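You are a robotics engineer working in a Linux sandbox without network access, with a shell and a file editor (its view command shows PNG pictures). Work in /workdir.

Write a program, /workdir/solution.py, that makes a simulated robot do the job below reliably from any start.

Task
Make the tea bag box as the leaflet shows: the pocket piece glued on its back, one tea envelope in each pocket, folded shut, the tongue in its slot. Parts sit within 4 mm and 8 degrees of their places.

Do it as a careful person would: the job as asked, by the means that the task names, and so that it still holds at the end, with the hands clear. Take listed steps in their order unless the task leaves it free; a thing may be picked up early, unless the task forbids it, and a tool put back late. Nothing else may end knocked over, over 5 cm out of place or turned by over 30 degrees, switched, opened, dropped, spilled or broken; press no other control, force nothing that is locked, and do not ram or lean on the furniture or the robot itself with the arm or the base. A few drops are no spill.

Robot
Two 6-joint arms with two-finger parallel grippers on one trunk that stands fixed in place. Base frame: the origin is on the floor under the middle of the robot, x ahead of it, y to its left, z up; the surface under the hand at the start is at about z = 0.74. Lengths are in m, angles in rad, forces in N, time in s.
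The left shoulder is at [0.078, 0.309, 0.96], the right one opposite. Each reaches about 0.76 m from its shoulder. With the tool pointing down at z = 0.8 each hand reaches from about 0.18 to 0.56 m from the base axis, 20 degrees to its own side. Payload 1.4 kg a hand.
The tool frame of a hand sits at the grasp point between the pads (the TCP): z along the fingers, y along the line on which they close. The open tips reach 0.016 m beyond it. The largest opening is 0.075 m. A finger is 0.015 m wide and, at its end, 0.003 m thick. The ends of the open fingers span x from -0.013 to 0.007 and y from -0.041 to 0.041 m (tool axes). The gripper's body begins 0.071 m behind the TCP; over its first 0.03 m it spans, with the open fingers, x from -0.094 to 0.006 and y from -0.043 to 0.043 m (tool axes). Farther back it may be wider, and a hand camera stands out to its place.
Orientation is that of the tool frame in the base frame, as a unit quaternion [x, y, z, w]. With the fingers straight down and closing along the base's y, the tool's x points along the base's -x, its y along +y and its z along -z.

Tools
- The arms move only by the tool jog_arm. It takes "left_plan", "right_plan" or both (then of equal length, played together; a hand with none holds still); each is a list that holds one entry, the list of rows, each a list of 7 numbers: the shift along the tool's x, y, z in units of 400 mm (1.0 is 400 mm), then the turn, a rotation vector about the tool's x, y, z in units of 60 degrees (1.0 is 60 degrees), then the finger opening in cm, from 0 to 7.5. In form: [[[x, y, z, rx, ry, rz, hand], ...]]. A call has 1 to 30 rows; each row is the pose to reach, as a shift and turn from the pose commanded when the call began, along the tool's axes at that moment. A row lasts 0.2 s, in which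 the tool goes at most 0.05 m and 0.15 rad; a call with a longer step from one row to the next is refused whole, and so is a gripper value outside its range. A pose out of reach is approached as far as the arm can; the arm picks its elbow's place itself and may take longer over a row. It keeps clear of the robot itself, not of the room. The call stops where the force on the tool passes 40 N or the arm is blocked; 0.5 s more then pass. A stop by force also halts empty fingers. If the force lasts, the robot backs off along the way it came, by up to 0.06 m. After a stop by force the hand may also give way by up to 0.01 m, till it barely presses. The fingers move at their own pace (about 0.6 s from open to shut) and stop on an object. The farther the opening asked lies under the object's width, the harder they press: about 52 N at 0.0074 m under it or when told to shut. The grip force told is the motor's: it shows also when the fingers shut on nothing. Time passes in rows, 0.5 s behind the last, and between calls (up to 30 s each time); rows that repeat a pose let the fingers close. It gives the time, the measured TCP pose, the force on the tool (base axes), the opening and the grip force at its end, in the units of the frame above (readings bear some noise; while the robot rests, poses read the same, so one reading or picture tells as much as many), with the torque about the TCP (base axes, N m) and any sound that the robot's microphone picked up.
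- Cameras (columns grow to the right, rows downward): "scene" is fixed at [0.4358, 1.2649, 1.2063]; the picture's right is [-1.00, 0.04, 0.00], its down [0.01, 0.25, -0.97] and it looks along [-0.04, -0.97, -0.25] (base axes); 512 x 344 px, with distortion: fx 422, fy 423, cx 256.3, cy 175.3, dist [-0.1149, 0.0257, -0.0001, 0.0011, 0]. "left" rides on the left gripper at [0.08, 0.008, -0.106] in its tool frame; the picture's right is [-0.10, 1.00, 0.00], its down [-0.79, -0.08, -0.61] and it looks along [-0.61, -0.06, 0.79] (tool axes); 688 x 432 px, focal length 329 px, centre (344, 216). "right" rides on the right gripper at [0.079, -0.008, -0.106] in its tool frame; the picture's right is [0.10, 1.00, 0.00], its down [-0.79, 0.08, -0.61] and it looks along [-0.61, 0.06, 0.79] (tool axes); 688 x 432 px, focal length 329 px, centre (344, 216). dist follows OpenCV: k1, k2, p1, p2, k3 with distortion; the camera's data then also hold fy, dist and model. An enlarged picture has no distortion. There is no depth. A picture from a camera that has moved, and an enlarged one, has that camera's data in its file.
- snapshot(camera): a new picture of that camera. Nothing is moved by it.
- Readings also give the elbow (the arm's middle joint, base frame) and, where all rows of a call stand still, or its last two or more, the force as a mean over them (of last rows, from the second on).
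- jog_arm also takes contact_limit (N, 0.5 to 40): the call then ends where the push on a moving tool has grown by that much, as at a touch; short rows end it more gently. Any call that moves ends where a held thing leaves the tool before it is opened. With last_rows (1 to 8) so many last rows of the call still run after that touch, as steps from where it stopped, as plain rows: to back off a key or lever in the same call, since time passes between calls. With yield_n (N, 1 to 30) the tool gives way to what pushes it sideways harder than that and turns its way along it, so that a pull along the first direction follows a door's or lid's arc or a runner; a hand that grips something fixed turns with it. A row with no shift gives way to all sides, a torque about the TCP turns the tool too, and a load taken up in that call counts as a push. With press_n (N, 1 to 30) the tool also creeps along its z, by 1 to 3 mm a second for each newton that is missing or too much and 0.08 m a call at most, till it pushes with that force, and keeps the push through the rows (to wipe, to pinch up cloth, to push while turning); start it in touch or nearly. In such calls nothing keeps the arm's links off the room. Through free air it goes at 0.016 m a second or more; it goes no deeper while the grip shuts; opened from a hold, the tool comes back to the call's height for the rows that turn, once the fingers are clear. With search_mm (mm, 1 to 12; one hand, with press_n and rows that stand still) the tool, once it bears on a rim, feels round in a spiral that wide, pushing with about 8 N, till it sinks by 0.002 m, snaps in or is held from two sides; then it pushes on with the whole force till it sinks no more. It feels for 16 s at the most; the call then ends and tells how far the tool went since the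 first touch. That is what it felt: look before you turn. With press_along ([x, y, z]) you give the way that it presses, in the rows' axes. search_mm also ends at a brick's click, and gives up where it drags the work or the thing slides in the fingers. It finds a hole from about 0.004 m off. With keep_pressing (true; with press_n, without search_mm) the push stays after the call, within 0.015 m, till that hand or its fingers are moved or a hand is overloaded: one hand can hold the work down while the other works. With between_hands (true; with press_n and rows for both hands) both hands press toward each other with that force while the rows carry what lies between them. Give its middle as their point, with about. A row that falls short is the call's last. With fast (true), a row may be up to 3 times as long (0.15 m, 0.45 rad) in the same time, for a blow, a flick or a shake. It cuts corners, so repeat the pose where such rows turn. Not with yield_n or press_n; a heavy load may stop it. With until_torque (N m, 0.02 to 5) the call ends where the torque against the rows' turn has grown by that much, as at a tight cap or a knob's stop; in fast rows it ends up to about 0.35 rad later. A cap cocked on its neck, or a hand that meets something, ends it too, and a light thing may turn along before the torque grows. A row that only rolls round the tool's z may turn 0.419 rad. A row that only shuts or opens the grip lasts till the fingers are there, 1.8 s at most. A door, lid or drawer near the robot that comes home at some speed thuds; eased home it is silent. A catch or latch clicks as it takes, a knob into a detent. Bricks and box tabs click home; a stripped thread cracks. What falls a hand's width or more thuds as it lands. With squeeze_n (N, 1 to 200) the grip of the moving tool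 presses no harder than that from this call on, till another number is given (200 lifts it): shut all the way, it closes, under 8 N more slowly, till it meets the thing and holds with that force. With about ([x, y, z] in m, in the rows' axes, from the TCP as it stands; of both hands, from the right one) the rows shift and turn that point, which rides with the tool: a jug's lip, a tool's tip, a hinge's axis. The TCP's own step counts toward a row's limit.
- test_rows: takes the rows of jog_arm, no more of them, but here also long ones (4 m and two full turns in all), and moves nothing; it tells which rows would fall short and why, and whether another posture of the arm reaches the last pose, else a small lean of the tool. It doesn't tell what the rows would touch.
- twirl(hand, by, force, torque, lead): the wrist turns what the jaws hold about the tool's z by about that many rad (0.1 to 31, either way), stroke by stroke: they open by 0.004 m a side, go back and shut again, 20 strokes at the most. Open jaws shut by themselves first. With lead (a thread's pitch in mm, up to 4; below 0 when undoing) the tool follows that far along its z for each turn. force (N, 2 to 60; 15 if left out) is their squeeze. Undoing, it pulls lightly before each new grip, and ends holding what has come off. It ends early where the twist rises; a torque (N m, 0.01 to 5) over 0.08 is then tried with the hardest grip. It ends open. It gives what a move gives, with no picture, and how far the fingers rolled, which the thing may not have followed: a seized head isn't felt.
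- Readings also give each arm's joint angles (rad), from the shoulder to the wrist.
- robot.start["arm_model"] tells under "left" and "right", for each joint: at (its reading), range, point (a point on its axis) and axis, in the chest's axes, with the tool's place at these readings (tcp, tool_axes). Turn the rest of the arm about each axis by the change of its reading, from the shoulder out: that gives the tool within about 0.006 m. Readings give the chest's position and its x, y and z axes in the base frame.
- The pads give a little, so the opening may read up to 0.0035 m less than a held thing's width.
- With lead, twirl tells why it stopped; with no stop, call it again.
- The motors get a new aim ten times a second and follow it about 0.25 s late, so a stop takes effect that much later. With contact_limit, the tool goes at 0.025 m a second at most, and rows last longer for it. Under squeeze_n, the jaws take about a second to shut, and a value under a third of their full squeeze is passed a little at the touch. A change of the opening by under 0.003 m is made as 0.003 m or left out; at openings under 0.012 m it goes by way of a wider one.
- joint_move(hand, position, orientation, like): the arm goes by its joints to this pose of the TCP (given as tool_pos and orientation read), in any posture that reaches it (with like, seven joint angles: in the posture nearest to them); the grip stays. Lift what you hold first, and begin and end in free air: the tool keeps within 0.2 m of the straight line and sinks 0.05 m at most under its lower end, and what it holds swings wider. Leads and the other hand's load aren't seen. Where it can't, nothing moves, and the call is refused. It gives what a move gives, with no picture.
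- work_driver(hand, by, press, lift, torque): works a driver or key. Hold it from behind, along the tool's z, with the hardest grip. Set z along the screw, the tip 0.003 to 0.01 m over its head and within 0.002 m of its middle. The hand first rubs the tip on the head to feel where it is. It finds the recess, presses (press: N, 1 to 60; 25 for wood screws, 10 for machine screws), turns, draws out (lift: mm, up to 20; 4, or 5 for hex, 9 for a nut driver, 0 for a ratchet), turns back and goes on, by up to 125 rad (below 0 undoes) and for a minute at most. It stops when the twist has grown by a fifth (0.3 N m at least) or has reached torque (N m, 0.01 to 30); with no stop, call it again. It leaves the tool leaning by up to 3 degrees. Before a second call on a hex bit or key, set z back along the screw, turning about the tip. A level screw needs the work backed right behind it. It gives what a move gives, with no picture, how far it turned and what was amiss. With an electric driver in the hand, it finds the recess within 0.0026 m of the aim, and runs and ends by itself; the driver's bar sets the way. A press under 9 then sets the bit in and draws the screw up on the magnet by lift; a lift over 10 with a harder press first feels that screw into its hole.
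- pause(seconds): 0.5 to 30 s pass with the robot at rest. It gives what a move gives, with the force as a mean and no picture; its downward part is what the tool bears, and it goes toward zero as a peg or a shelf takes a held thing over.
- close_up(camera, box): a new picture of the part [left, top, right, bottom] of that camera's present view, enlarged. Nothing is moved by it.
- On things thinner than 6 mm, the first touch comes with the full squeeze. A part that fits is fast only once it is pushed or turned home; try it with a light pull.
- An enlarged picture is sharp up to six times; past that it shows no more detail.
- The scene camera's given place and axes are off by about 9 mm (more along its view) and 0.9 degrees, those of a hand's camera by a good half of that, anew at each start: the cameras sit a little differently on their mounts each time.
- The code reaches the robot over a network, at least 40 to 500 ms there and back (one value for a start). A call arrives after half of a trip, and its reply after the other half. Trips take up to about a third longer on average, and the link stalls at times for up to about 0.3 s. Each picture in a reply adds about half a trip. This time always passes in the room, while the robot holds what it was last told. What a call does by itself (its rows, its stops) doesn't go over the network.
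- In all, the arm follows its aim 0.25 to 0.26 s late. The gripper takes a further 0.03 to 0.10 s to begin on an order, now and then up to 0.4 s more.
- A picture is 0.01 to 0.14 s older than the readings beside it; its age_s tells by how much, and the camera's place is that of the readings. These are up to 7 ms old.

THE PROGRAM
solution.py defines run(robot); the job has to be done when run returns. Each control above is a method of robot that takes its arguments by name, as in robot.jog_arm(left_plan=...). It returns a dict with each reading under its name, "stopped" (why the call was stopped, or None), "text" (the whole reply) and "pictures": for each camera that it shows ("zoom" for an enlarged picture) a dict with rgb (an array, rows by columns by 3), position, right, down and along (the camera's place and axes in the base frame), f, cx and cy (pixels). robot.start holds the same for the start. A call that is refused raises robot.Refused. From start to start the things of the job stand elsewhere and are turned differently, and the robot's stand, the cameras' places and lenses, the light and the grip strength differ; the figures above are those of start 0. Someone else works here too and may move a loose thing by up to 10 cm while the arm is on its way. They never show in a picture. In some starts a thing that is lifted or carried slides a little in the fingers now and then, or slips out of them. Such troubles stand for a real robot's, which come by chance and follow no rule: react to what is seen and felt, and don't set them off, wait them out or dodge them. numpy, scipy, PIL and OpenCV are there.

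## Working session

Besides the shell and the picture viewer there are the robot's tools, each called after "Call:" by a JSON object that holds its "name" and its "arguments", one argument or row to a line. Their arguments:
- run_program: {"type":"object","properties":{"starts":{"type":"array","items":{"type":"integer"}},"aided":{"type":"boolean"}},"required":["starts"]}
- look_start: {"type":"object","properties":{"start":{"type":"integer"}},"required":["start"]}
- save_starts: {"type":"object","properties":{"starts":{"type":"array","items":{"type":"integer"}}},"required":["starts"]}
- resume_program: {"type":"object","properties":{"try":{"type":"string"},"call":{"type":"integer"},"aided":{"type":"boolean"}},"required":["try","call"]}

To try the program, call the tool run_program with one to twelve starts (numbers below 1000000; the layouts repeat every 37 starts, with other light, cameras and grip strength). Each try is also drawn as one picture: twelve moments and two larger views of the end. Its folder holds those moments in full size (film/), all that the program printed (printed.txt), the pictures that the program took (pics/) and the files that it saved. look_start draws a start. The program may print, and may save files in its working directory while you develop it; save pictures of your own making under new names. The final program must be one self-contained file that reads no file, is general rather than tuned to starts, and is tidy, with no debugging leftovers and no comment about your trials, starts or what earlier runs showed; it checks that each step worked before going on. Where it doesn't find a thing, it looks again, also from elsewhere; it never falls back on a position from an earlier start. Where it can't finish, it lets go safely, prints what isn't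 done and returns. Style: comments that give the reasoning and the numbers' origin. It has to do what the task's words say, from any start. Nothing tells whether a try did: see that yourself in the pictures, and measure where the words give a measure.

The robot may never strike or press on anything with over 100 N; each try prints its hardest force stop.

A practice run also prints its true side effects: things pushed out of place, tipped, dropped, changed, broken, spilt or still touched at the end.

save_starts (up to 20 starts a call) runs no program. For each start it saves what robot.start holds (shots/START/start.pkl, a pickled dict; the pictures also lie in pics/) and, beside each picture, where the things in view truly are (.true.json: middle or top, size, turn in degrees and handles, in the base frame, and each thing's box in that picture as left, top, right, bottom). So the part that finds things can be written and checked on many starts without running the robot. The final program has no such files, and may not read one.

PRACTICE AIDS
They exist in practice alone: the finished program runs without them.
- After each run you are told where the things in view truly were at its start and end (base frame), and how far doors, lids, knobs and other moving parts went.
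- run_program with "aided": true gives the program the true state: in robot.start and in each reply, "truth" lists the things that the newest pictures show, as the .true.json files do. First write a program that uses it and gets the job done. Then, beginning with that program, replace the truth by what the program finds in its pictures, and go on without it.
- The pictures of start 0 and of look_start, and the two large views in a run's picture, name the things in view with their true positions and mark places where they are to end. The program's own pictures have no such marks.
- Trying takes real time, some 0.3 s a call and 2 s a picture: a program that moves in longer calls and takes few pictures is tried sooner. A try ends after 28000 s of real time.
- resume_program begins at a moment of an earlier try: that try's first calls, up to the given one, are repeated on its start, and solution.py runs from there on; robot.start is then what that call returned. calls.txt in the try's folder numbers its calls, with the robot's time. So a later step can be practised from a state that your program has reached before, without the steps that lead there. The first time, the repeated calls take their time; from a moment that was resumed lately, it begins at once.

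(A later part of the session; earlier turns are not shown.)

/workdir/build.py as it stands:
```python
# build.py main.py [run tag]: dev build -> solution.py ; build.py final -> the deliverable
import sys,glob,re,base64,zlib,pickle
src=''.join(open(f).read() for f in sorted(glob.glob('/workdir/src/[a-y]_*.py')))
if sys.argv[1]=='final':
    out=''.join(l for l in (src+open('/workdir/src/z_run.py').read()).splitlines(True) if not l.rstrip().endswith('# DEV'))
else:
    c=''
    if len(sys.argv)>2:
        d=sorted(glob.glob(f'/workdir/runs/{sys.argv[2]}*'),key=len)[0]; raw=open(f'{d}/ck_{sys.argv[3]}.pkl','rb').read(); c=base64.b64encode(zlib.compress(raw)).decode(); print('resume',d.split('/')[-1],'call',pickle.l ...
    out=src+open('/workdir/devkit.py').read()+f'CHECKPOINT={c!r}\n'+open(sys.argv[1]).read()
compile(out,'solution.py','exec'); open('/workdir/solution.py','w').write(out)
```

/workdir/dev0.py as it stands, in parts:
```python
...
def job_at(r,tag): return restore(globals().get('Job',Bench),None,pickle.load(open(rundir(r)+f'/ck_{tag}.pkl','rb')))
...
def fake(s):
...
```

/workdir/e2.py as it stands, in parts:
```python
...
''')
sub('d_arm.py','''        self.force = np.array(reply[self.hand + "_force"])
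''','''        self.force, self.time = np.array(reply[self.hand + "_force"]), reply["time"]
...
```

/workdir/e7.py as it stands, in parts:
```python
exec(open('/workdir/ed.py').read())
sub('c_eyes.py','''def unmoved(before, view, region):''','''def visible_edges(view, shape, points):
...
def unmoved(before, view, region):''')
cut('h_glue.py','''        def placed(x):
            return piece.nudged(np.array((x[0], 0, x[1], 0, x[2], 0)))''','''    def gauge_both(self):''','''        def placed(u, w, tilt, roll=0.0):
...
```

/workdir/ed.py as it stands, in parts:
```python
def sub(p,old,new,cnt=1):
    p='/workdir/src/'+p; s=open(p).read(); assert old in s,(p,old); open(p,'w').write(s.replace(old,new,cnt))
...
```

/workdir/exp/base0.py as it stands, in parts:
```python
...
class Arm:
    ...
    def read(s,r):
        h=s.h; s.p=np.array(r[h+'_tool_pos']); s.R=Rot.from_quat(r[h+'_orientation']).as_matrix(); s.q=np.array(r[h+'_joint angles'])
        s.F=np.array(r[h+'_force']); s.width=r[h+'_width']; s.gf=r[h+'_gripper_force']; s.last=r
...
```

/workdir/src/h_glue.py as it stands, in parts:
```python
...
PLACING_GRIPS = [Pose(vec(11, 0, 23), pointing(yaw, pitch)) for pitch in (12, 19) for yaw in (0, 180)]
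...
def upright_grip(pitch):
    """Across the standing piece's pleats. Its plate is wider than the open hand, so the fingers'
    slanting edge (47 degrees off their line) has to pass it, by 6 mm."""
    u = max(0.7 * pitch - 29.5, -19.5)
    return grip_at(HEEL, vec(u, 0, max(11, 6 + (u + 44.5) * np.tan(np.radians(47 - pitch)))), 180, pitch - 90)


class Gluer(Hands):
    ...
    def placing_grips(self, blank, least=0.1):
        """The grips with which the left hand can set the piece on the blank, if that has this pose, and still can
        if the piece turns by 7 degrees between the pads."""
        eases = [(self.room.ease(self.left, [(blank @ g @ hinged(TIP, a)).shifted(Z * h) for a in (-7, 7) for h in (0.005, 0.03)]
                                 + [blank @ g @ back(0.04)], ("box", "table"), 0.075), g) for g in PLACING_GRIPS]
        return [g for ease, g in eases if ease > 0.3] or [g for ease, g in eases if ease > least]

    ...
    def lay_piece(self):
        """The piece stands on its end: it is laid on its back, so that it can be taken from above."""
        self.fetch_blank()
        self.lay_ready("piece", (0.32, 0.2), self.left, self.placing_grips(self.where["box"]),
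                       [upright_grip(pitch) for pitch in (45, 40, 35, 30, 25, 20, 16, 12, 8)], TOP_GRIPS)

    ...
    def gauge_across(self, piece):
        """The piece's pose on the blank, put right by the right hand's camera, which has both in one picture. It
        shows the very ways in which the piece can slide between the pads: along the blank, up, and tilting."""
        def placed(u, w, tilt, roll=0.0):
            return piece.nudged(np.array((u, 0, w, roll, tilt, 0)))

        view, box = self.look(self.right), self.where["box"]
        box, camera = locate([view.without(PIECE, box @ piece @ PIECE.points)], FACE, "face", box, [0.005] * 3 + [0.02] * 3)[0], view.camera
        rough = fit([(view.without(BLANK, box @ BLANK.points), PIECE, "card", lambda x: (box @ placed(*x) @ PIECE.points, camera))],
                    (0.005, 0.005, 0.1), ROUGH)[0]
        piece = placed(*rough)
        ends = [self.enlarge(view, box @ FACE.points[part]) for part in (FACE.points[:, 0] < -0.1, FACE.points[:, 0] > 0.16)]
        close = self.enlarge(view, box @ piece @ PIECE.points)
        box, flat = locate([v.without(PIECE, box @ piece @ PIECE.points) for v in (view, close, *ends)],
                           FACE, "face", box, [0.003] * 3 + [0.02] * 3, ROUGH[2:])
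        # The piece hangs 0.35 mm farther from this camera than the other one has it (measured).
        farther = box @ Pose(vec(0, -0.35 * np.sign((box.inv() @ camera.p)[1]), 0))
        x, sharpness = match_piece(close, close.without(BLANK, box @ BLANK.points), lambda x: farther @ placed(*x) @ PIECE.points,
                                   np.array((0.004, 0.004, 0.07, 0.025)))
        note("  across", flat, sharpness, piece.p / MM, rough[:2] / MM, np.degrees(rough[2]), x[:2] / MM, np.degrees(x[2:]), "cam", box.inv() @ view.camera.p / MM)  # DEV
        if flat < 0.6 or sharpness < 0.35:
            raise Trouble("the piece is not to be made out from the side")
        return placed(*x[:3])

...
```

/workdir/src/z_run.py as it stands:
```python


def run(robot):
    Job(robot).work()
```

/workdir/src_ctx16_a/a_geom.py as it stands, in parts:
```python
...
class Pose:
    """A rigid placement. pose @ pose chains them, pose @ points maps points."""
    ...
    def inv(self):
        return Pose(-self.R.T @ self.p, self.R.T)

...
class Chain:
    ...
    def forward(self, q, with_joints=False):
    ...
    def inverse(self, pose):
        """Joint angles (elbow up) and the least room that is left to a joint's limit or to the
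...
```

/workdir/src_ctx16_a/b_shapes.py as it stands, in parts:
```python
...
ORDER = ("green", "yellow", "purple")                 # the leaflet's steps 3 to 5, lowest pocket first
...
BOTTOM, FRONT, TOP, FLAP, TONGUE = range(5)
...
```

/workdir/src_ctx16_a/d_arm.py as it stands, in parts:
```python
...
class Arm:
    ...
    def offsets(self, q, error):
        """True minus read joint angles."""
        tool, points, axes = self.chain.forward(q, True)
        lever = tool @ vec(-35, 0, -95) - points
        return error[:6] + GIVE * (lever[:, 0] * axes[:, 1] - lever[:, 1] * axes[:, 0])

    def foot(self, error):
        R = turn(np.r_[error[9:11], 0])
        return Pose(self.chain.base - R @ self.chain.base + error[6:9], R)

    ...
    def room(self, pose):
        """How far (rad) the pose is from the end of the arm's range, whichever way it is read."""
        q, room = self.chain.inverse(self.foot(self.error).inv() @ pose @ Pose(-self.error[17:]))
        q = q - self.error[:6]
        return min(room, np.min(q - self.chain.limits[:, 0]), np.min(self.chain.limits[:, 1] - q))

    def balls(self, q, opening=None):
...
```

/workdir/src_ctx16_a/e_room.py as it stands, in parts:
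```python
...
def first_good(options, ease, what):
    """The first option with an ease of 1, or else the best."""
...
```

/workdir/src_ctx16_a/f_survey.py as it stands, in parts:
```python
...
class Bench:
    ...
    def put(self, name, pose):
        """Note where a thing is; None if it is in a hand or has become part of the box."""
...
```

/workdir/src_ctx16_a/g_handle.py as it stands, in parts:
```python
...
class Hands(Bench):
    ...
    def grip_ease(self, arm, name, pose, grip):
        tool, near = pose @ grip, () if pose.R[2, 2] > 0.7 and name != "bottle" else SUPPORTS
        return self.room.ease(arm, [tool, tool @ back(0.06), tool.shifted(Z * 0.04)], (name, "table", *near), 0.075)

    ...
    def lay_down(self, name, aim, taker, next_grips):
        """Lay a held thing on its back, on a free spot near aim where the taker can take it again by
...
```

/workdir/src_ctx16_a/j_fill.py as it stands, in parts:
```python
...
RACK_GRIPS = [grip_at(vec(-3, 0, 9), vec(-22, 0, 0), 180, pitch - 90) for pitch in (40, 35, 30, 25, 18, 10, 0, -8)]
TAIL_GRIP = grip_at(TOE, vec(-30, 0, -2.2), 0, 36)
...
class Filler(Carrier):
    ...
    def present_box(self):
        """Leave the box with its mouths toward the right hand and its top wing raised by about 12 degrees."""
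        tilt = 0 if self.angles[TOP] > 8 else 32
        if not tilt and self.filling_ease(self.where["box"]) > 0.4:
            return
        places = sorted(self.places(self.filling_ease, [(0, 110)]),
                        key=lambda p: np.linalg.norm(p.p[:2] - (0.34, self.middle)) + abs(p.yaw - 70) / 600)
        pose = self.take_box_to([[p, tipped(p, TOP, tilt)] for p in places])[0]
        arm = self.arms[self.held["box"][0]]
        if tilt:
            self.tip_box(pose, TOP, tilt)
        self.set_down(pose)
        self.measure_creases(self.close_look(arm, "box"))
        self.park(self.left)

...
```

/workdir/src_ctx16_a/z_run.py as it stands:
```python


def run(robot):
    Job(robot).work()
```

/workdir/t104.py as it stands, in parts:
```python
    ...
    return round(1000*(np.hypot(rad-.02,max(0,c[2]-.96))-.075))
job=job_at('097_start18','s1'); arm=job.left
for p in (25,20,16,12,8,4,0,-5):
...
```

```bash
cd /workdir && grep -n "creases\|tipped\|DONE\|TROUBLE" runs/097_start14/out.txt | cut -c1-260 | head -30; cat src/k_fold.py
```

```text
45:#125 t200 DONE find the things box=[471.  41. 741.]/-138.0/0 piece=[401. 325. 792.]/-95.0/90 envelope=[ 529. -182.  782.]/-87.0/90 envelope=[ 350. -191.  782.]/-87.0/90 envelope=[ 440. -186.  782.]/-87.0/90 glue=[543. 312. 814.]/-95.0/0
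55:#155 t240 DONE lay the pocket piece ready box=[471.  41. 741.]/-138.0/0 piece=[306. 209. 758.]/-36.0/0 envelope=[ 529. -182.  782.]/-87.0/90 envelope=[ 350. -191.  782.]/-87.0/90 envelope=[ 440. -186.  782.]/-87.0/90 glue=[543. 312. 814.]/-95.0/0
98:#300 t392 DONE spread the glue box=[471.  41. 741.]/-138.0/0 piece=[306. 209. 758.]/-36.0/0 envelope=[ 529. -182.  782.]/-87.0/90 envelope=[ 350. -191.  782.]/-87.0/90 envelope=[ 440. -186.  782.]/-87.0/90 glue=[542. 312. 814.]/-95.0/0
127:#388 t488   tipped box=[340.  63. 769.]/161.0/31 envelope=[ 529. -182.  782.]/-87.0/90 envelope=[ 350. -191.  782.]/-87.0/90 envelope=[ 440. -186.  782.]/-87.0/90 bottom=0.2 top=25.2 flap=5.4 tongue=-0.0 front=-0.0 [0.3 1.5 2.8]
130:#400 t506   creases 0.9231 ([349.4  74.5 741.4] mm, [ 0.4 -0.3 71.8] deg) [-1.06 1.76 6.88 2.11 -1.04] box=[341.  71. 741.]/162.0/0 bottom=0.5 front=0.4 top=7.0 flap=1.3 tongue=-0.0
131:#401 t509 DONE set the pocket piece on the back box=[341.  71. 741.]/162.0/0 piece=[341.  69. 759.]/162.0/0 envelope=[ 529. -182.  782.]/-87.0/90 envelope=[ 350. -191.  782.]/-87.0/90 envelope=[ 440. -186.  782.]/-87.0/90 glue=[542. 312. 814.]/-95.0/0
140:#428 t543   tipped box=[341.  63. 767.]/161.0/28 envelope=[ 529. -182.  782.]/-87.0/90 envelope=[ 350. -191.  782.]/-87.0/90 envelope=[ 440. -186.  782.]/-87.0/90 bottom=0.5 top=23.1 flap=5.3 front=0.4 tongue=-0.0 [-1.4 2.9 3. ]
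143:#439 t559   creases 0.9594 ([348.6  74.3 741.7] mm, [ 0.5 -0.2 71.7] deg) [-1.28 2.33 6.41 2.52 -1.9 ] box=[340.  71. 741.]/162.0/0 bottom=0.5 front=0.6 top=7.0 flap=1.3 tongue=-0.0
159:#495 t636   tipped box=[329.  67. 768.]/165.0/28 envelope=[439.  -9. 742.]/-159.0/0 envelope=[ 350. -191.  782.]/-87.0/90 envelope=[ 440. -186.  782.]/-87.0/90 bottom=0.4 top=21.8 flap=6.6 front=0.6 tongue=-0.0 [-0.8 2.4 3.5]
162:#505 t651   creases 0.943 ([335.7  76.9 742. ] mm, [ 0.6 -0.  75.7] deg) [-1.47 2.04 5.96 2.88 -1.88] box=[328.  73. 741.]/166.0/0 bottom=0.2 front=0.7 top=7.0 flap=1.3 tongue=-0.0
183:#579 t731 DONE put the green envelope in box=[329.  81. 741.]/168.0/0 piece=[330.  79. 759.]/169.0/0 envelope=[323.  51. 746.]/165.0/1 envelope=[ 350. -191.  782.]/-87.0/90 envelope=[ 440. -186.  782.]/-87.0/90 glue=[542. 312. 814.]/-95.0/0
192:#606 t767   tipped box=[324.  62. 768.]/156.0/29 envelope=[311.  33. 760.]/153.0/24 envelope=[ 350. -191.  782.]/-87.0/90 envelope=[ 440. -186.  782.]/-87.0/90 bottom=0.2 top=23.1 flap=6.1 front=0.7 tongue=-0.0 [-0.7 2.9 2.2]
195:#616 t783   creases 0.9598 ([332.5  72.9 741.6] mm, [ 0.4 -0.4 66.9] deg) [-1.23 1.86 6.61 2.5 -2.13] box=[324.  69. 741.]/157.0/0 bottom=0.4 front=0.6 top=6.9 flap=1.3 tongue=-0.0
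211:#667 t855   tipped box=[317.  71. 768.]/162.0/29 envelope=[308.  39. 760.]/159.0/23 envelope=[421.  36. 742.]/-149.0/0 envelope=[ 440. -186.  782.]/-87.0/90 bottom=0.4 top=22.8 flap=6.2 front=0.6 tongue=-0.0 [-0.9 3. 2.7]
214:#676 t868   creases 0.9646 ([325.3  81.7 741.7] mm, [ 0.6 -0.1 72.5] deg) [-0.94 1.52 5.58 4. -2.25] box=[317.  78. 741.]/162.0/0 bottom=0.2 front=0.7 top=6.9 flap=1.3 tongue=-0.0
235:#748 t947 DONE put the yellow envelope in box=[319.  81. 741.]/162.0/0 piece=[320.  79. 759.]/163.0/0 envelope=[310.  48. 746.]/160.0/2 envelope=[311.  58. 753.]/162.0/3 envelope=[ 440. -186.  782.]/-87.0/90 glue=[542. 312. 814.]/-95.0/0
244:#775 t984   tipped box=[346.  68. 769.]/163.0/29 envelope=[337.  35. 759.]/161.0/23 envelope=[328.  22. 760.]/154.0/26 envelope=[ 440. -186.  782.]/-87.0/90 bottom=0.2 top=21.6 flap=7.3 front=0.6 tongue=-0.0 [-1.8 1.6 1.6]
247:#786 t1001   creases 0.9525 ([353.1  77.7 741.7] mm, [ 0.6 -0.3 73.8] deg) [-0.88 1.81 5.6 4.75 -3.19] box=[345.  74. 741.]/164.0/0 bottom=0.4 front=0.7 top=6.8 flap=1.3 tongue=-0.0
264:#850 t1084   tipped box=[325.  63. 768.]/160.0/30 envelope=[315.  29. 759.]/159.0/22 envelope=[306.  17. 758.]/151.0/22 envelope=[424.   5. 742.]/-155.0/0 bottom=0.4 top=23.7 flap=5.9 front=0.7 tongue=-0.0 [0. 1.7 3.2]
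267:#860 t1100   creases 0.9231 ([335.2  75.5 741.4] mm, [ 0.5 -0.3 71. ] deg) [-1.05 1.48 6.24 3.54 -4.09] box=[327.  72. 741.]/161.0/0 bottom=0.2 front=0.6 top=6.8 flap=1.3 tongue=-0.0
293:#937 t1181 DONE put the purple envelope in box=[327.  74. 741.]/160.0/0 piece=[327.  72. 759.]/160.0/0 envelope=[316.  38. 746.]/159.0/1 envelope=[307.  27. 751.]/151.0/1 envelope=[320.  55. 761.]/159.0/7 glue=[542. 312. 814.]/-95.0/0
304:#967 t1232   tipped box=[324. 102. 782.]/-169.0/59 envelope=[325. 110. 777.]/-169.0/59 envelope=[330.  87. 823.]/-169.0/56 envelope=[320. 125. 787.]/-169.0/58 bottom=57.0 top=6.0 front=1.9 flap=1.3 tongue=-0.0 [ 1.3 -0.8 0.2]
307:#982 t1257   creases 0.9382 ([335.5  81.2 742.2] mm, [-0.1 -0.4 99.9] deg) [24.14 1.89 4.62 4.85 -2.93] box=[327.  77. 741.]/-170.0/0 top=7.0 flap=1.2 tongue=-0.0 bottom=25.8 front=0.5
310:#982 t1257 TROUBLE slide the envelopes home the yellow envelope has not slid home box=[327.  77. 741.]/-170.0/0 piece=[329.  76. 759.]/-170.0/0 envelope=[329.  85. 745.]/-170.0/0 envelope=[338.  35. 749.]/-169.0/2 envelope=[327.  85. 763.]/-170.0/0 top=7.0
324:#1044 t1340   tipped box=[298. 116. 781.]/-176.0/58 envelope=[301. 123. 777.]/-175.0/58 envelope=[302. 100. 823.]/-175.0/56 envelope=[297. 139. 786.]/-175.0/58 bottom=57.6 top=6.3 front=1.1 flap=1.2 tongue=-0.0 [ 1.2 -1.2 -0.7]
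327:#1054 t1361   creases 0.9444 ([308.1  95.1 741.9] mm, [ 0.2 -0.3 93. ] deg) [26.2 1.48 4.92 4.32 -2.78] box=[301.  91. 741.]/-177.0/0 top=7.1 flap=1.1 tongue=-0.0 bottom=27.8 front=0.5
330:#1054 t1361 TROUBLE slide the envelopes home the yellow envelope has not slid home box=[301.  91. 741.]/-177.0/0 piece=[302.  89. 759.]/-177.0/0 envelope=[304.  99. 745.]/-177.0/0 envelope=[307.  47. 749.]/-177.0/2 envelope=[301.  99. 763.]/-177.0/0 top=7.
341:#1088 t1418   tipped box=[291. 121. 781.]/-180.0/58 envelope=[295. 128. 777.]/-180.0/58 envelope=[294. 105. 823.]/-180.0/55 envelope=[292. 143. 787.]/-180.0/58 bottom=56.7 top=6.4 front=5.8 flap=1.1 tongue=-0.0 [-2.5 -0.4 1.6]
344:#1099 t1440   creases 0.9372 ([302.   99.2 742.2] mm, [ 0.4 -0.2 88.4] deg) [26.57 1.67 5.36 3.77 -3.82] box=[294.  95. 741.]/179.0/0 top=7.0 flap=1.0 tongue=-0.0 bottom=28.4 front=0.7
347:#1099 t1440 TROUBLE slide the envelopes home the yellow envelope has not slid home box=[294.  95. 741.]/179.0/0 piece=[295.  94. 759.]/179.0/0 envelope=[298. 103. 745.]/179.0/0 envelope=[297.  51. 749.]/179.0/2 envelope=[296. 103. 763.]/179.0/0 top=7.0 fla


# ------------------------------------------------------------------------------------------------
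# Steps 6 to 9: folding. The box lies across the robot, and each hand works on the wing on its own
# side with the tips of its shut fingers, leaning outward so that the two hands keep apart.
# ------------------------------------------------------------------------------------------------
ASIDE = Pose(vec(-11, 0, 0))        # the fingers keep to the far half of the tongue, so that the near half is seen
SPRUNG = 54         # degrees; where a crease comes to rest after it has been folded square
STRIP = -38         # u of the bare strip of the piece's plate, where a fingertip holds the box down


def leaning(box, point, lean):
    """The tool's pose with TIP at a point of the box's frame, the fingers' ends along the creases,
    the camera toward the robot and the hand leaning toward +u."""
    R = about(Y, lean) @ pointing(-90 * np.sign(box.R[1, 0]))
    return box @ Pose(point - R @ TIP, R)


def resting(box, u, w, lean):
    """The same with the lower edge of the fingers' ends at u and w."""
    return leaning(box, vec(u, 0, w) - about(Y, lean) @ vec(3 * np.sign(lean), 0, 0), lean)


def pushing(box, angles, crease, distance, lean, gap=0.0):
    """The same with the fingers' ends (6 mm thick together) on the outside of the front or the flap,
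    at a distance from its crease. While the panel is less steep than the fingers' flank (which
    tapers by 14 degrees), its far edge lies on the flank instead."""
    (u, way), end = CREASES[crease], FRONT_END if crease == FRONT else CREASES[TONGUE][0]
    R = about(Y, -way * max(angles[crease - 1] + angles[crease], 104 - abs(lean)))
    offset = vec(u + way * distance - end, 0, -gap - 3 * abs(R[:, 2] @ about(Y, lean)[:, 0]))
    return leaning(box, panel_frames(angles)[crease + 1] @ vec(end, 0, -CARD) + R @ offset, lean)


def between(*stations, step=10):
    """Angles on the way through these, at most step degrees apart."""
    way = [np.array(stations[0], float)]
    for station in stations[1:]:
        way += list(np.linspace(way[-1], station, int(np.abs(way[-1] - station).max() / step) + 2)[1:])
    return way


class Folder(Filler):
    def folding_hands(self, box):
        """The hand on the front's side and the one on the top's."""
        return (self.left, self.right) if box.R[1, 0] > 0 else (self.right, self.left)

    def fold_ease(self, box):
        front, top = self.folding_hands(box)
        poses = {front: ((195, 32, 45), (150, 25, 45), (100, 95, 45), (75, 60, 45), (28, 38, 48)),
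                 top: ((-160, 55, -50), (-116, 10, -50), (-116, 10, 25), (-104, 2, 22), (-100, 45, 22), (STRIP, 0, -35),
                       (-50, 70, -45), (-25, 50, -26), (-20, 38, 3), (-60, 75, 0))}
        # The more the elbow is stretched, the more the joints' friction makes the hand jerk up and down.
        elbow = top.chain.inverse(leaning(box, vec(-20, 0, 38), 3))[0][2]
        return min(1.5 * elbow - 0.15, *(self.room.ease(
            arm, [leaning(box, vec(u, 0, w), lean) for u, w, lean in poses[arm]], ("box", "table"), 0.0) for arm in poses))

    def seat_envelopes(self):
        """Tipped steeply over its bottom crease, the box lets the envelopes slide home. Their tails are then
        at u = -24.5, so none of their colours may show on the bare strip behind that."""
        folding = self.places(self.fold_ease, [(55, 125), (-125, -55)])
        pose = self.take_box_to([[p, tipped(p, BOTTOM, 30), tipped(p, BOTTOM, 57)] for p in folding + self.places()])[0]
        self.tip_box(pose, BOTTOM, 57)
        self.set_down(pose)
        view = self.place_for_folding()
        for name, (_, floor) in zip(ORDER, LEDGES):
            shares = [sample(view.mask(name), view.pixels(self.where["box"] @ np.array([vec(u, v, floor + 2.5) for v in range(-20, 21, 2)])), 0).mean() for u in range(-22, -36, -2)]; note("  tail", name, np.array(shares), tr("box", "envelope"))  # DEV
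            behind = self.where["box"] @ np.array([vec(-31, v, floor + 2.5) for v in range(-20, 21, 2)])
            if sample(view.mask(name), view.pixels(behind), 0).mean() > 0.4:
                raise Trouble(f"the {name} envelope has not slid home")

    def place_for_folding(self):
        """See to it that the box lies well for both hands, and take a picture of it from over the strip."""
        if self.fold_ease(self.where["box"]) < 0.7:
            folding = self.places(self.fold_ease, [(55, 125), (-125, -55)])
            if not folding or self.fold_ease(self.where["box"]) < 0.5 * self.fold_ease(folding[0]):
                self.set_down(self.take_box_to([[p] for p in folding])[0])
        arm, holder = self.folding_hands(self.where["box"])
        holder.opening = arm.opening = 0
        self.park(arm)
        self.room.travel(holder, leaning(self.where["box"], vec(STRIP - 10, 0, 75), -35))
        view = self.look(holder)
        self.sight(view, "box")
        self.measure_creases(view)
        return view

    def hold_down(self, arm, u, w, lean, force):
        """Set the shut fingertips on a level part of the box and press."""
        pose = resting(self.where["box"], u, w, lean)
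        arm.creep(pose.shifted(Z * 0.004), step=0.012)
        arm.settle()
        if not arm.press(force, 0.012):
            raise Trouble("the fingertips have not met the box")
        note("  holding", arm.hand, (arm.pose.p - pose.p) @ self.where["box"].R / MM, arm.force)  # DEV

    def sweep(self, arm, crease, *stations):
        """Push a wing through these stations: the angles of its two creases, the fingertips' distance
        from the outer one, and the hand's lean. A wing that has been folded before starts further on."""
        least = (*stations[0][:2], -np.inf, -np.inf)
        for *pair, distance, lean in between(*np.maximum(stations, least)):
            angles = self.angles.copy()
            angles[crease - 1:crease + 1] = pair
            arm.creep(pushing(self.where["box"], angles, crease, distance, lean), step=0.012)
            if DEBUG: self.robot.snapshot(camera=arm.hand); note(np.array(pair), distance, tr(*HING), arm.force)  # DEV

    def fold_front(self):
        """One hand holds the box down. The other comes under the front and pushes the bottom up until
        it meets the piece; it slides down the upright front, folds that over and stays on it."""
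        arm, holder = self.folding_hands(self.where["box"])
        self.hold_down(holder, STRIP, 0.8, -35, 3)
        self.measure_creases(self.look(holder), 1)
        box, (bottom, front) = self.where["box"], self.angles[:2]
        start = pushing(box, self.angles - 12 * np.eye(5)[BOTTOM], FRONT, 70, 45)
        self.room.travel(arm, start.shifted(box.R @ vec(42, 0, 10)))
        arm.creep(start, step=0.02)
        self.sweep(arm, FRONT, (bottom - 12, front, 70, 45), (bottom + 5, front + 2, 70, 45), (90, 8, 70, 45),
                   (90, 12, 22, 45), (90, 58, 20, 45), (90, 78, 20, 48))
        self.hold_down(arm, 28, 38, 48, 4)
        self.angles[:2] = 90, 90
        holder.go(holder.goal @ back(0.07), step=0.01)
        self.measure_creases(self.look(holder), 2)

    def fork(self, lean, gap, top=None):
        """The fingers on either side of the tongue, their ends short of its crease by gap; with top, the
        wing is taken to have that angle."""
        angles = self.angles if top is None else (0, 0, top, 0, 0)
        crease = panel_frames(angles)[FLAP + 1] @ vec(CREASES[TONGUE][0], 0, -CARD / 2)
        return leaning(self.where["box"], crease, lean) @ back(gap * MM)

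    def measure_wing(self, arm):
        """From the inner side the tongue stands out against the table. It is small, so it is measured
        in a close-up, starting from several angles."""
        arm.opening = 2
        arm.go(self.fork(15, 45), step=0.015)
        view, box = self.look(arm), self.where["box"]
        zoom = self.enlarge(view, box @ panel_frames(self.angles)[FLAP + 1] @ np.array([vec(-118, v, 0) for v in (-19, 19)]))
        fits = [locate_box([view, zoom], box, np.r_[self.angles[:TONGUE], guess], UNMOVED, (1, 1, 4, 2, 15)) for guess in (5, 50, 90)]
        box, angles, share = max(fits, key=lambda entry: entry[2])
        note("  wing", *[x for f in fits for x in (np.round(f[1][2:]), f[2])], tr(*HING))  # DEV
        if share < 0.5:
            raise Trouble("the tongue is not to be made out")
        self.angles = np.minimum(angles, 100)       # beyond that the tongue is lost against the flap
        self.put("box", box)

    def crease_tongue(self, arm):
        """It is taken between the fingertips and turned up; then the outer finger wipes it over and presses
        it down to about 160 degrees, from where it springs back to a right angle."""
        def wipe(u, w, lean):
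            """The outer finger's inner edge at w, and at u from the crease of the flat flap."""
            return leaning(self.where["box"], vec(CREASES[TONGUE][0] + u, 0, w) + about(Y, lean) @ vec(6, 0, 0), lean)

        def st(tag): note(tag, tr(*HING), arm.force, ((self.where["box"].inv() @ arm.pose @ TIP) / MM + (116, 0, 0)))  # DEV
        lean = max(-50, self.angles[TOP:].sum() - 90)
        arm.opening = 1.6
        arm.go(self.fork(lean, 40), step=0.015)
        arm.creep(self.fork(lean, 14), step=0.015)
        arm.settle()
        self.measure_creases(self.look(arm), 2)
        arm.creep(self.fork(lean, 1.5), step=0.005)
        arm.fingers(0.3, squeeze_n=200)
        arm.creep(self.fork(22, 1.5), step=0.02)
        # The inner finger feels for the flap on the table, and then keeps just clear of it.
        arm.fingers(1.2)
        arm.creep(wipe(-3.5, 8, 15))
        arm.settle()
        if not arm.press(2, 0.012):
            raise Trouble("the fingertips have not met the flap")
        w = 2 + (self.where["box"].inv() @ arm.pose @ TIP - about(Y, 15) @ vec(6, 0, 0))[2] / MM
        if DEBUG: self.robot.snapshot(camera=arm.hand); st(w)  # DEV
        arm.trim = np.zeros(6)
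        arm.creep(wipe(-2, w, 15), wipe(5.5, w, 15), step=0.003)
        arm.settle()
        if DEBUG: self.robot.snapshot(camera=arm.hand); st("over")  # DEV
        arm.creep(wipe(5.5, w, 6), step=0.006)
        arm.settle()
        arm.press(4, 0.008)
        if DEBUG: self.robot.snapshot(camera=arm.hand); st("pressed")  # DEV
        arm.trim = np.zeros(6)
        arm.go(wipe(-4, w + 4, 10), wipe(-6, 25, 12), step=0.005)
        self.angles[TOP:] = 5, 0, 90

    def raise_wing(self, arm):
        """By the tongue, so far that it stays at about 13 degrees. The crease's friction keeps the tongue on
        the side it came from, so it is turned to a right angle again as the wing goes back."""
        arm.creep(self.fork(8, 16), step=0.015)
        arm.settle()
        arm.creep(self.fork(8, 2.5))
        arm.fingers(0, squeeze_n=8)
        arm.creep(self.fork(13, 2.5, 15), self.fork(22, 2.5, 38), self.fork(18, 2.5, 15), step=0.01)
        arm.fingers(1.6)
        arm.go(self.fork(18, 15, 15), step=0.008)
        self.angles[TOP:TONGUE] = 13, 1

    def bend_tongue(self):
        """The tongue goes into its slot only if it stays at about a right angle, and the wing has to
        stand so high that a finger gets under it."""
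        arm = self.folding_hands(self.where["box"])[1]
        for _ in range(8):
            self.measure_wing(arm)
            if self.angles[TONGUE] < 75:
                self.crease_tongue(arm)
            elif self.angles[TOP] < 9:
                self.raise_wing(arm)
            else:
                return
        raise Trouble("the tongue does not stay bent")

    def sight_slot(self, view, spread):
        slot = self.slot
        sights = [(view, shape, colour, lambda x, shape=shape, camera=view.camera: (slot.nudged(x) @ shape.points, camera))
                  for shape, colour in ((SLIT, "dark"), (OVAL, "white"))]
        x, shares = fit(sights, spread, ROUGH)
        note("  slot", shares, x[:3] @ slot.R / MM, np.degrees(x[5]))  # DEV
        if shares.max() < 0.5:
            raise Trouble("the slot is not to be made out")
        self.slot = slot.nudged(x)

    def feel_front(self):
        box = self.where["box"]
        arm = self.folding_hands(box)[1]
        self.slot = Pose(box @ vec(-15.5, 0, 37.5), about(Z, box.yaw))
        arm.opening = 0
        arm.go(leaning(box, vec(-60, 0, 75), 0), step=0.015)
        arm.creep(resting(self.slot, -12, 12, 0), step=0.03)
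        self.sight_slot(self.look(arm), (0.01, 0.01, 0.002, 1e-4, 1e-4, 0.03))
        arm.creep(resting(self.slot, -12, 3, 0))
        arm.settle()
        if not arm.press(2, 0.012):
            raise Trouble("the fingertips have not met the box")
        note("  front at", self.slot.inv() @ arm.pose @ TIP / MM, arm.force)  # DEV
        self.slot = self.slot.shifted(Z * (arm.pose @ TIP - self.slot.p)[2])
        arm.go(resting(self.slot, -12, 15, 0))

    def fold_top(self):
        box = self.where["box"]
        holder, arm = self.folding_hands(box)
        arm.opening = 0
        arm.go(leaning(box, vec(-50, 0, 85), -10), leaning(box, vec(-140, 0, 50), -45), step=0.015)
        self.measure_creases(self.look(arm), (1, 1, 5, 5, 2))
        box, (top, flap) = self.where["box"], self.angles[TOP:TONGUE]
        start = pushing(box, self.angles, FLAP, 21.5, -45)
        start = start.shifted(Z * max(0, TABLE + 0.003 - (start @ TIP)[2]))
        arm.creep(start.shifted(box.R @ vec(-15, 0, 0)), step=0.012)
        arm.settle()
        arm.creep(start)
        self.sweep(arm, FLAP, (top + 5, flap + 1, 21.5, -45), (30, 5, 21.5, -45), (90, 6, 21.5, -45), (93, 15, 21.5, -45), (92, 60, 21.5, -26))

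    def slot_gap(self, arm):
        """How much of the slot's width (mm) shows black ahead of the tongue."""
        view = self.look(arm)
        bare = copy.copy(view)
        bare.hidden = view.hidden.copy()
        bare.hide(self.slot @ (np.array([(u, v, w) for u in (-9, 7) for v in (-14, 14) for w in (1, 4)]) * MM))
        self.sight_slot(bare, (0.003, 0.003, 0.0002, 1e-4, 1e-4, 0.01))
        side, across = np.sign((self.slot.inv() @ view.camera.p)[1]), np.arange(-3, 5, 0.1)
        grid = self.slot @ (np.array([[(u, side * v, 0) for u in across] for v in np.arange(2, 16, 0.5)]) * MM)
        zoom = self.enlarge(view, grid.reshape(-1, 3))
        red = sample(cv2.GaussianBlur(zoom.rgb[..., 0].astype(np.float32), (0, 0), 1.5), zoom.pixels(grid), 255)
        black, profile = np.percentile(red, 1), red[:10].mean(0)
        note("   profile", black, np.round(profile[::4]))  # DEV
        return 0.1 * np.sum(profile < black + 0.3 * (np.median(profile[across > 3]) - black))

    def tuck(self):
        """With the fingers 14 mm apart, the rear one presses the flap down and carries it along by friction, and
        the front one is hooked over the tongue. The tongue leaves 2.7 mm of the slot's width free: what shows
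        of that tells where its tip is. False if it does not find the slot."""
        arm = self.folding_hands(self.slot)[1]

        def hook(u, w, lean=3):
            """The rear finger's inner edge at u and w."""
            return leaning(self.slot, vec(u, 0, w) + about(Y, lean) @ vec(7, 0, 0), lean) @ ASIDE

        def step(u, w):
            arm.creep(hook(u, w), step=0.004)
            arm.settle(0.001, 2)
            gap = self.slot_gap(arm)
            at = (self.slot.inv() @ arm.pose @ TIP - about(Y, 3) @ vec(7, 0, 0)) / MM
            note("  tuck", u, w, at, "gap", gap, tr(*HING), arm.force)  # DEV
            return at[0], at[2], gap

        def find_slot():
            """The tip is lined up at w = 9, just above the front. At 5.4 it is either 2 mm deep in the slot, or it
            bears on the rim, and then it drops in as it is moved on. Returns the finger's u."""
            u = -11.5
            for _ in range(12):
                at, w, gap = step(u, 9)
                if 0.3 < gap < 2.5:
                    at, w, gap = step(at + gap - 0.3, 5.4)
                    for _ in range(4):
                        if w < 6.1 and 0.3 < gap < (1.9 if arm.clicks == clicks else 3):
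                            return at
                        at, w, gap = step(at + (gap - 1 if gap > 0.3 else -1.5), 5.4)
                    arm.creep(hook(at, 9))
                u = at + (gap - 1.2 if gap > 0.3 else -1.8)

        arm.opening, clicks = 1.4, arm.clicks
        arm.creep(hook(-11, 11, -26), hook(-10, 9.5, -12), hook(-10, 9.5, 0), step=0.004)
        u = find_slot()
        # The flap is taken down, and forward until the tongue stands upright, but no farther than to the click.
        for du, w in () if u is None else ((0.5, 4.4), (1, 3.4), (2.5, 3.4), (4, 3.2), (5.5, 3), (7, 3)):
            if arm.clicks > clicks:
                break
            arm.creep(hook(u + du, w))
            if 1: self.robot.snapshot(camera=arm.hand); note("  home", du, w, self.slot.inv() @ arm.pose @ TIP / MM, tr(*HING))  # DEV
        if u is not None:
            arm.press(4 if arm.clicks > clicks else 10, 0.006)
        arm.go(arm.goal.shifted(Z * 0.04), step=0.005)
        return u is not None

    def is_shut(self, arm):
        """Whether the flap stays down over the slot's edge, by its white print."""
        view = self.look(arm)
        share = max(locate([view], PRINT, "white", self.slot @ Pose(vec(u, 0, 1.5)), (0.004, 0.004, 0.001, 0.01, 0.01, 0.04))[1]
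                    for u in (-12, -6, 0, 6, 12))       # the light box follows the fingers a little as they let go
        note("  shut", 0.0, share, arm.clicks, tr(*HING))  # DEV
        return share > 0.5

    def shut(self):
        self.place_for_folding()
        holder, arm = self.folding_hands(self.where["box"])
        self.fold_front()
        ck(self, "front")  # DEV
        self.bend_tongue()
        ck(self, "bent")  # DEV
        self.feel_front()
        for _ in range(3):
            self.fold_top()
            ck(self, "over")  # DEV
            if self.tuck() and self.is_shut(arm):
                self.angles = SHUT.copy()
                self.put("box", self.where["box"])
                holder.go(holder.goal.shifted(Z * 0.012), holder.goal.shifted(Z * 0.012) @ back(0.06), step=0.006)
                if self.is_shut(arm):
                    return
                break
            self.angles[TOP:TONGUE] = SPRUNG
        raise Trouble("the tongue has not caught in its slot")
```

```bash
cd /workdir && cp -r src src_ctx17_a && cat > e8.py <<'E'
exec(open('/workdir/ed.py').read())
sub('h_glue.py','sharpness < 0.35','sharpness < 0.28')
sub('j_fill.py','''        """Leave the box with its mouths toward the right hand and its top wing raised by about 12 degrees."""
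        tilt = 0 if self.angles[TOP] > 8 else 32
''','''        """Leave the box with its mouths toward the right hand and its top wing raised by about 12 degrees. Springy card
        is tipped a second time and farther, but not once it holds an envelope, which would slide out."""
        tilt = 32 + max(0, self.angles[TOP]) if self.angles[TOP] < 8.5 and all(self.where[name] for name in ORDER) else 0
''')
sub('d_arm.py','''        """How far (rad) the pose is from the end of the arm's range, whichever way it is read."""
        q, room = self.chain.inverse(self.foot(self.error).inv() @ pose @ Pose(-self.error[17:]))
        q = q - self.error[:6]
        return min(room, np.min(q - self.chain.limits[:, 0]), np.min(self.chain.limits[:, 1] - q))
''','''        """How far (rad) the pose is from the end of the arm's range, whichever way it is read. The robot also keeps the
        camera 94 mm from the arm's first axis, or less above the shoulder (measured): 5 mm of that count as 0.1 rad."""
        q, room = self.chain.inverse(self.foot(self.error).inv() @ pose @ Pose(-self.error[17:]))
        spare = np.linalg.norm((pose @ self.given_mount.p - self.chain.base)[:2]) - 0.094
        if spare < 0.05 and room > -0.1:
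            camera = self.chain.forward(q - self.offsets(q, self.error)) @ self.given_mount.p
            spare = np.linalg.norm((camera - self.chain.base)[:2]) - 0.094 + 0.4 * max(0, camera[2] - self.chain.shoulder[1])
        q = q - self.error[:6]
        return min(room, np.min(q - self.chain.limits[:, 0]), np.min(self.chain.limits[:, 1] - q), 20 * spare)
''')
sub('h_glue.py','(45, 40, 35, 30, 25, 20, 16, 12, 8)','(45, 40, 35, 30, 25, 20, 16, 12, 8, 4, 0, -4)')
E
python3 e8.py; cat > t105.py <<'E'
exec(open('dev0.py').read())
import time
class Stop(Exception): pass
def tryit(job,name,arm,grips,labels,aim,nxt,force=None):
    es=[round(job.grip_ease(arm,name,job.where[name],g),1) for g in grips]
    g=first_good(grips,lambda g:job.grip_ease(arm,name,job.where[name],g),'x') if force is None else grips[labels.index(force)]
    print('  ',name,dict(zip(labels,es)),'chosen',labels[grips.index(g)])
    w=job.where[name]; job.held[name]=(arm.hand,g.inv()); job.put(name,None)
    def tv(*a,**k): raise Stop
    job.room.travel=tv
    try: job.lay_down(name,aim,arm,nxt)
    except Stop: pass
    except Trouble as t: print('   TROUBLE',t)
    del job.held[name]; job.put(name,w)
P=[45, 40, 35, 30, 25, 20, 16, 12, 8, 4, 0, -4]; E=[40, 35, 30, 25, 18, 10, 0, -8]
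job=job_at('097_start18','s1')
for f in (None,0,-4): tryit(job,'piece',job.left,[upright_grip(p) for p in P],P,(.32,.2),job.placing_grips(job.where['box']),f)
for s in (7,11):
    job=fake(s); print(s)
    tryit(job,'piece',job.left,[upright_grip(p) for p in P],P,(.32,.2),PLACING_GRIPS)
    for f in (None,-8): tryit(job,'yellow',job.right,RACK_GRIPS,E,(.42,-.03),[TAIL_GRIP],f)
E
python3 t105.py | sed 's/np.float64//g'; grep -h "  lay " runs/09[67]*/out.txt | awk '{print $NF}' | sort | uniq -c
```

```text
  ease x 1.765
   piece {45: (-2.9), 40: (-2.7), 35: (-2.7), 30: (-2.4), 25: (-2.0), 20: (-1.2), 16: (-0.4), 12: (-1.5), 8: (0.5), 4: (1.8), 0: (2.5), -4: (3.0)} chosen 4
  ease lay the piece down 1.0715
  lay ([345.  187.4 740. ] mm, [ 0.   0.  73.2] deg) 40
   piece {45: (-2.9), 40: (-2.7), 35: (-2.7), 30: (-2.4), 25: (-2.0), 20: (-1.2), 16: (-0.4), 12: (-1.5), 8: (0.5), 4: (1.8), 0: (2.5), -4: (3.0)} chosen 0
  ease lay the piece down 1.0821
  lay ([329.5 175.4 740. ] mm, [ 0.   0.  50.9] deg) 50
   piece {45: (-2.9), 40: (-2.7), 35: (-2.7), 30: (-2.4), 25: (-2.0), 20: (-1.2), 16: (-0.4), 12: (-1.5), 8: (0.5), 4: (1.8), 0: (2.5), -4: (3.0)} chosen -4
  ease lay the piece down 1.1552
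  lay ([296.2 187.  740. ] mm, [  0.    0.  -79.9] deg) 50
7
  ease x 1.1645
   piece {45: (-0.8), 40: (-0.6), 35: (-0.5), 30: (-0.3), 25: (-3.2), 20: (-2.0), 16: (-0.7), 12: (1.2), 8: (1.7), 4: (2.2), 0: (2.6), -4: (3.0)} chosen 12
  ease lay the piece down 1.6321
  lay ([354.3 121.4 740. ] mm, [ 0.   0.  67.2] deg) 40
  ease x 1.134
   yellow {40: (-9.4), 35: (-8.7), 30: (-7.8), 25: (-6.8), 18: (-5.0), 10: (-2.5), 0: (1.1), -8: (2.1)} chosen 0
  ease lay the yellow down 1.1553
  lay ([429.3  28.2 742.5] mm, [  0.    0.  -36.2] deg) 50
   yellow {40: (-9.4), 35: (-8.7), 30: (-7.8), 25: (-6.8), 18: (-5.0), 10: (-2.5), 0: (1.1), -8: (2.1)} chosen -8
  ease lay the yellow down 1.1565
  lay ([429.3  28.2 742.5] mm, [  0.    0.  -36.2] deg) 58
11
  ease x 1.1672
   piece {45: (-0.2), 40: (-1.7), 35: (-1.5), 30: (-1.1), 25: (-0.6), 20: (-0.2), 16: (0.5), 12: (1.2), 8: (1.7), 4: (2.2), 0: (2.6), -4: (3.0)} chosen 12
  ease lay the piece down 1.083
  lay ([258.   92.4 740. ] mm, [  -0.    -0.  -100.6] deg) 40
  ease x 1.008
   yellow {40: (-6.0), 35: (-5.7), 30: (-5.3), 25: (-4.7), 18: (-3.6), 10: (-1.9), 0: (1.0), -8: (2.1)} chosen 0
  ease lay the yellow down 1.0098
  lay ([263.5  12.7 742.5] mm, [  0.    0.  118.2] deg) 66
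   yellow {40: (-6.0), 35: (-5.7), 30: (-5.3), 25: (-4.7), 18: (-3.6), 10: (-1.9), 0: (1.0), -8: (2.1)} chosen -8
  ease lay the yellow down 0.9782
  lay ([242.5  86.4 742.5] mm, [  0.    0.  130.4] deg) 66
     19 10
     16 25
     10 40
      6 5
      5 50
      1 58
      1 66
```

```bash
cd /workdir && cat src/b_shapes.py; grep -n "TOE\b.*=\|HEEL.*=\|^TIP" src/*.py | head -3
```

```text
# ------------------------------------------------------------------------------------------------
# The things of the job. All sizes are in mm, measured on the parts with the hand cameras.
#
# The box's frame lies on the inside of the back panel, in its middle: u (x) runs along the blank
# toward the front panel, v (y) across it, w (z) up. The pocket piece has the same frame when it is
# in its place. An envelope's frame is in its middle, with x toward the edge that goes in first.
# ------------------------------------------------------------------------------------------------
TABLE = 0.74
CARD = 1.5
LEDGES = ((-7.5, 0.8), (-7.5, 10.1), (-1.5, 19.0))    # u where each pocket's floor begins, w of it
MOUTHS = (-7.5, -1.5, 4.7)                            # u where each pocket's roof begins
ROOFS = (9.7, 18.6, 27.4)                             # and its w
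ORDER = ("green", "yellow", "purple")                 # the leaflet's steps 3 to 5, lowest pocket first


class Shape:
    """A thing as a set of flat faces; points are in metres."""

    def __init__(self, faces):
        self.points = np.concatenate(faces) * MM
        self.faces = np.split(np.arange(len(self.points)), np.cumsum([len(f) for f in faces])[:-1])
        self.edges = np.concatenate([np.c_[f, np.roll(f, -1)] for f in self.faces])


def prism(outline, low, high):
    """The faces of a plane outline drawn up from one height to another."""
    a, b = (np.c_[outline, np.full(len(outline), h)] for h in (low, high))
    return [a, b] + [np.array([a[i - 1], a[i], b[i], b[i - 1]]) for i in range(len(a))]


def oblong(u0, u1, v):
    return np.array([(u0, -v), (u1, -v), (u1, v), (u0, v)], float)


def piece_faces():
    """A plate, two pleated side walls, the end wall and three dividers with stepped mouths."""
    faces = prism(oblong(-44.5, 44.5, 39), 0, 1.2)
    for ridge, groove in ((34.7, 31.6), (34.25, 30.85)):        # the walls' outside and inside
        pleats = [(ridge if i % 2 else groove, 1 + 4.35 * i) for i in range(9)]
        for side in (1, -1):
            for (v0, w0), (v1, w1) in zip(pleats, pleats[1:]):
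                faces.append([(-29.9, side * v0, w0), (44.25, side * v0, w0), (44.25, side * v1, w1), (-29.9, side * v1, w1)])
    faces.append([(44.3, -32.8, 1), (44.3, 32.8, 1), (44.3, 32.8, 35.8), (44.3, -32.8, 35.8)])
    return faces + [np.c_[oblong(u, 44, 32), np.full(4, w)] for u, w in zip(MOUTHS, ROOFS)]


def round_faces(profile, sides=20):
    """A turned body from its (radius, height) profile."""
    ring = np.array([(np.cos(a), np.sin(a)) for a in np.arange(sides) * 2 * np.pi / sides])
    rings = [np.c_[ring * r, np.full(sides, h)] for r, h in profile]
    return [rings[0], rings[-1]] + [np.array([a[i - 1], a[i], b[i], b[i - 1]])
                                    for a, b in zip(rings, rings[1:]) for i in range(sides)]


# The blank's creases: u of each and the way (+u or -u) in which its wing runs on.
BOTTOM, FRONT, TOP, FLAP, TONGUE = range(5)
CREASES = ((46, 1), (84, 1), (-46, -1), (-86, -1), (-116, -1))
FRONT_END, TONGUE_END, SLOT = 173.5, -125, 146
FLAT, SHUT = np.zeros(5), np.full(5, 90.0)
PANELS = (oblong(-46, 46, 40), oblong(46, 84, 40), oblong(84, FRONT_END, 40), oblong(-86, -46, 40),
          np.array([(-86, -40), (-86, 40), (-109, 40), (-116, 33), (-116, -33), (-109, -40)], float),
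          np.array([(-116, -13.4), (-116, 13.4), (-121, 13.4), (-125, 9.2), (-125, -9.2), (-121, -13.4)]))


def panel_frames(angles):
    """For the back and the panel behind each crease: where a point of the flat blank goes to."""
    frames = [Pose()]
    for k, ((u, way), angle) in enumerate(zip(CREASES, angles)):
        axis, R = vec(u, 0, -CARD / 2), about(Y, -way * angle)
        frames.append(frames[0 if k in (BOTTOM, TOP) else -1] @ Pose(axis - R @ axis, R))
    return frames


class Box(Shape):
    """The blank, with or without the pocket piece; folded() gives its points at some angles."""

    def __init__(self, with_piece):
        parts = [prism(panel, -CARD, 0) for panel in PANELS] + [piece_faces() if with_piece else []]
        super().__init__(sum(parts, []))
        self.panel = np.concatenate([np.full(sum(map(len, part)), k % len(PANELS)) for k, part in enumerate(parts)])

    def folded(self, angles):
        points = self.points.copy()
        for k, frame in enumerate(panel_frames(angles)):
            points[self.panel == k] = frame @ self.points[self.panel == k]
        return points


BLANK, BOX = Box(False), Box(True)
FACE = Shape([np.c_[panel, np.zeros(len(panel))] for panel in PANELS])     # the flat blank without its cut edges
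PIECE, PLATE = Shape(piece_faces()), Shape(piece_faces()[:6])
# An envelope is 68 x 56 x 5 with rounded edges: two slabs stand for the rounding.
ENVELOPE = Shape(prism(oblong(-34, 34, 28), -1, 1) + prism(oblong(-33, 33, 27), -2.5, 2.5))
RACKED = Shape(prism(oblong(-34, 16, 28), -1, 1) + prism(oblong(-33, 16, 27), -2.5, 2.5))   # above the rack's bars
# The shut front's marks, from the slot's middle: the slot and the white oval that is printed beyond it.
SLIT = Shape([np.c_[oblong(-2, 2, 15.5), np.zeros(4)]])
OVAL = Shape([[(36.6 + 21.2 * np.cos(a), 24.2 * np.sin(a), 0) for a in np.radians(range(0, 360, 10))]])
# The flap's white print, from the middle of the tongue's crease.
PRINT = Shape([[(-27, -37, 0), (-7, -37, 0), (-3, -33, 0), (-3, 33, 0), (-7, 37, 0), (-27, 37, 0)]])
BOARD = Shape(prism(oblong(-150, 150, 60), 0, 8))
# The bottle's frame is at its nozzle; the holder hides all under 30 mm.
HOLSTERED = Shape(round_faces([(15, 32), (15, 102), (13, 106), (9, 108)]))
BOTTLE = Shape(round_faces([(13, 30.5), (14.9, 32.5), (14.9, 102), (13, 106), (9, 108)]))
NOZZLE = Shape(round_faces([(0.8, 0), (3, 21.8), (8, 21.9), (8, 25)]))
BAND = Shape(round_faces([(14.9, 83.1), (14.9, 94)])[9:17])         # the green band's side toward -x
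HOLE = Shape(round_faces([(9.3, 29.9), (9.3, 30)]))                 # the holder's, in the same frame


def finger_points(side, opening):
    """Corners of a finger in the tool's frame: a plate that thickens and widens away from its tip."""
    return np.array([(x, side * (opening / MM / 2 + y), z) for x, z, thick in
                     ((7, 16, 3), (-13, 16, 3), (7, -24, 13), (7, -56, 24), (-94, -56, 24))
                     for y in (0, thick)]) * MM


HAND_BODY = np.array([(x, y, z) for x in (-94, 7) for y in (-50, 50) for z in (-63, -101)]) * MM
TIP = vec(-3, 0, 16)            # the middle of the fingers' ends,
TOE, HEEL = vec(7, 0, 16), vec(-13, 0, 16)      # their corner on the camera's side, and the other
# The corner of each fingertip that the hand's camera sees topmost, from the finger's inner face.
APEX = vec(5.0, 1.7, 16.0)
src/b_shapes.py:119:TIP = vec(-3, 0, 16)            # the middle of the fingers' ends,
src/b_shapes.py:120:TOE, HEEL = vec(7, 0, 16), vec(-13, 0, 16)      # their corner on the camera's side, and the other
src/j_fill.py:10:FLAT_GRIPS = [grip_at(TOE, vec(-8 if yaw == 0 else 8, 0, -2.2), yaw, pitch) for pitch in (10, 25, 0) for yaw in (0, 180)]
```

```bash
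cd /workdir && cat m1.py && python3 build.py m1.py
```

```text
def main(job):
    job.work()
```

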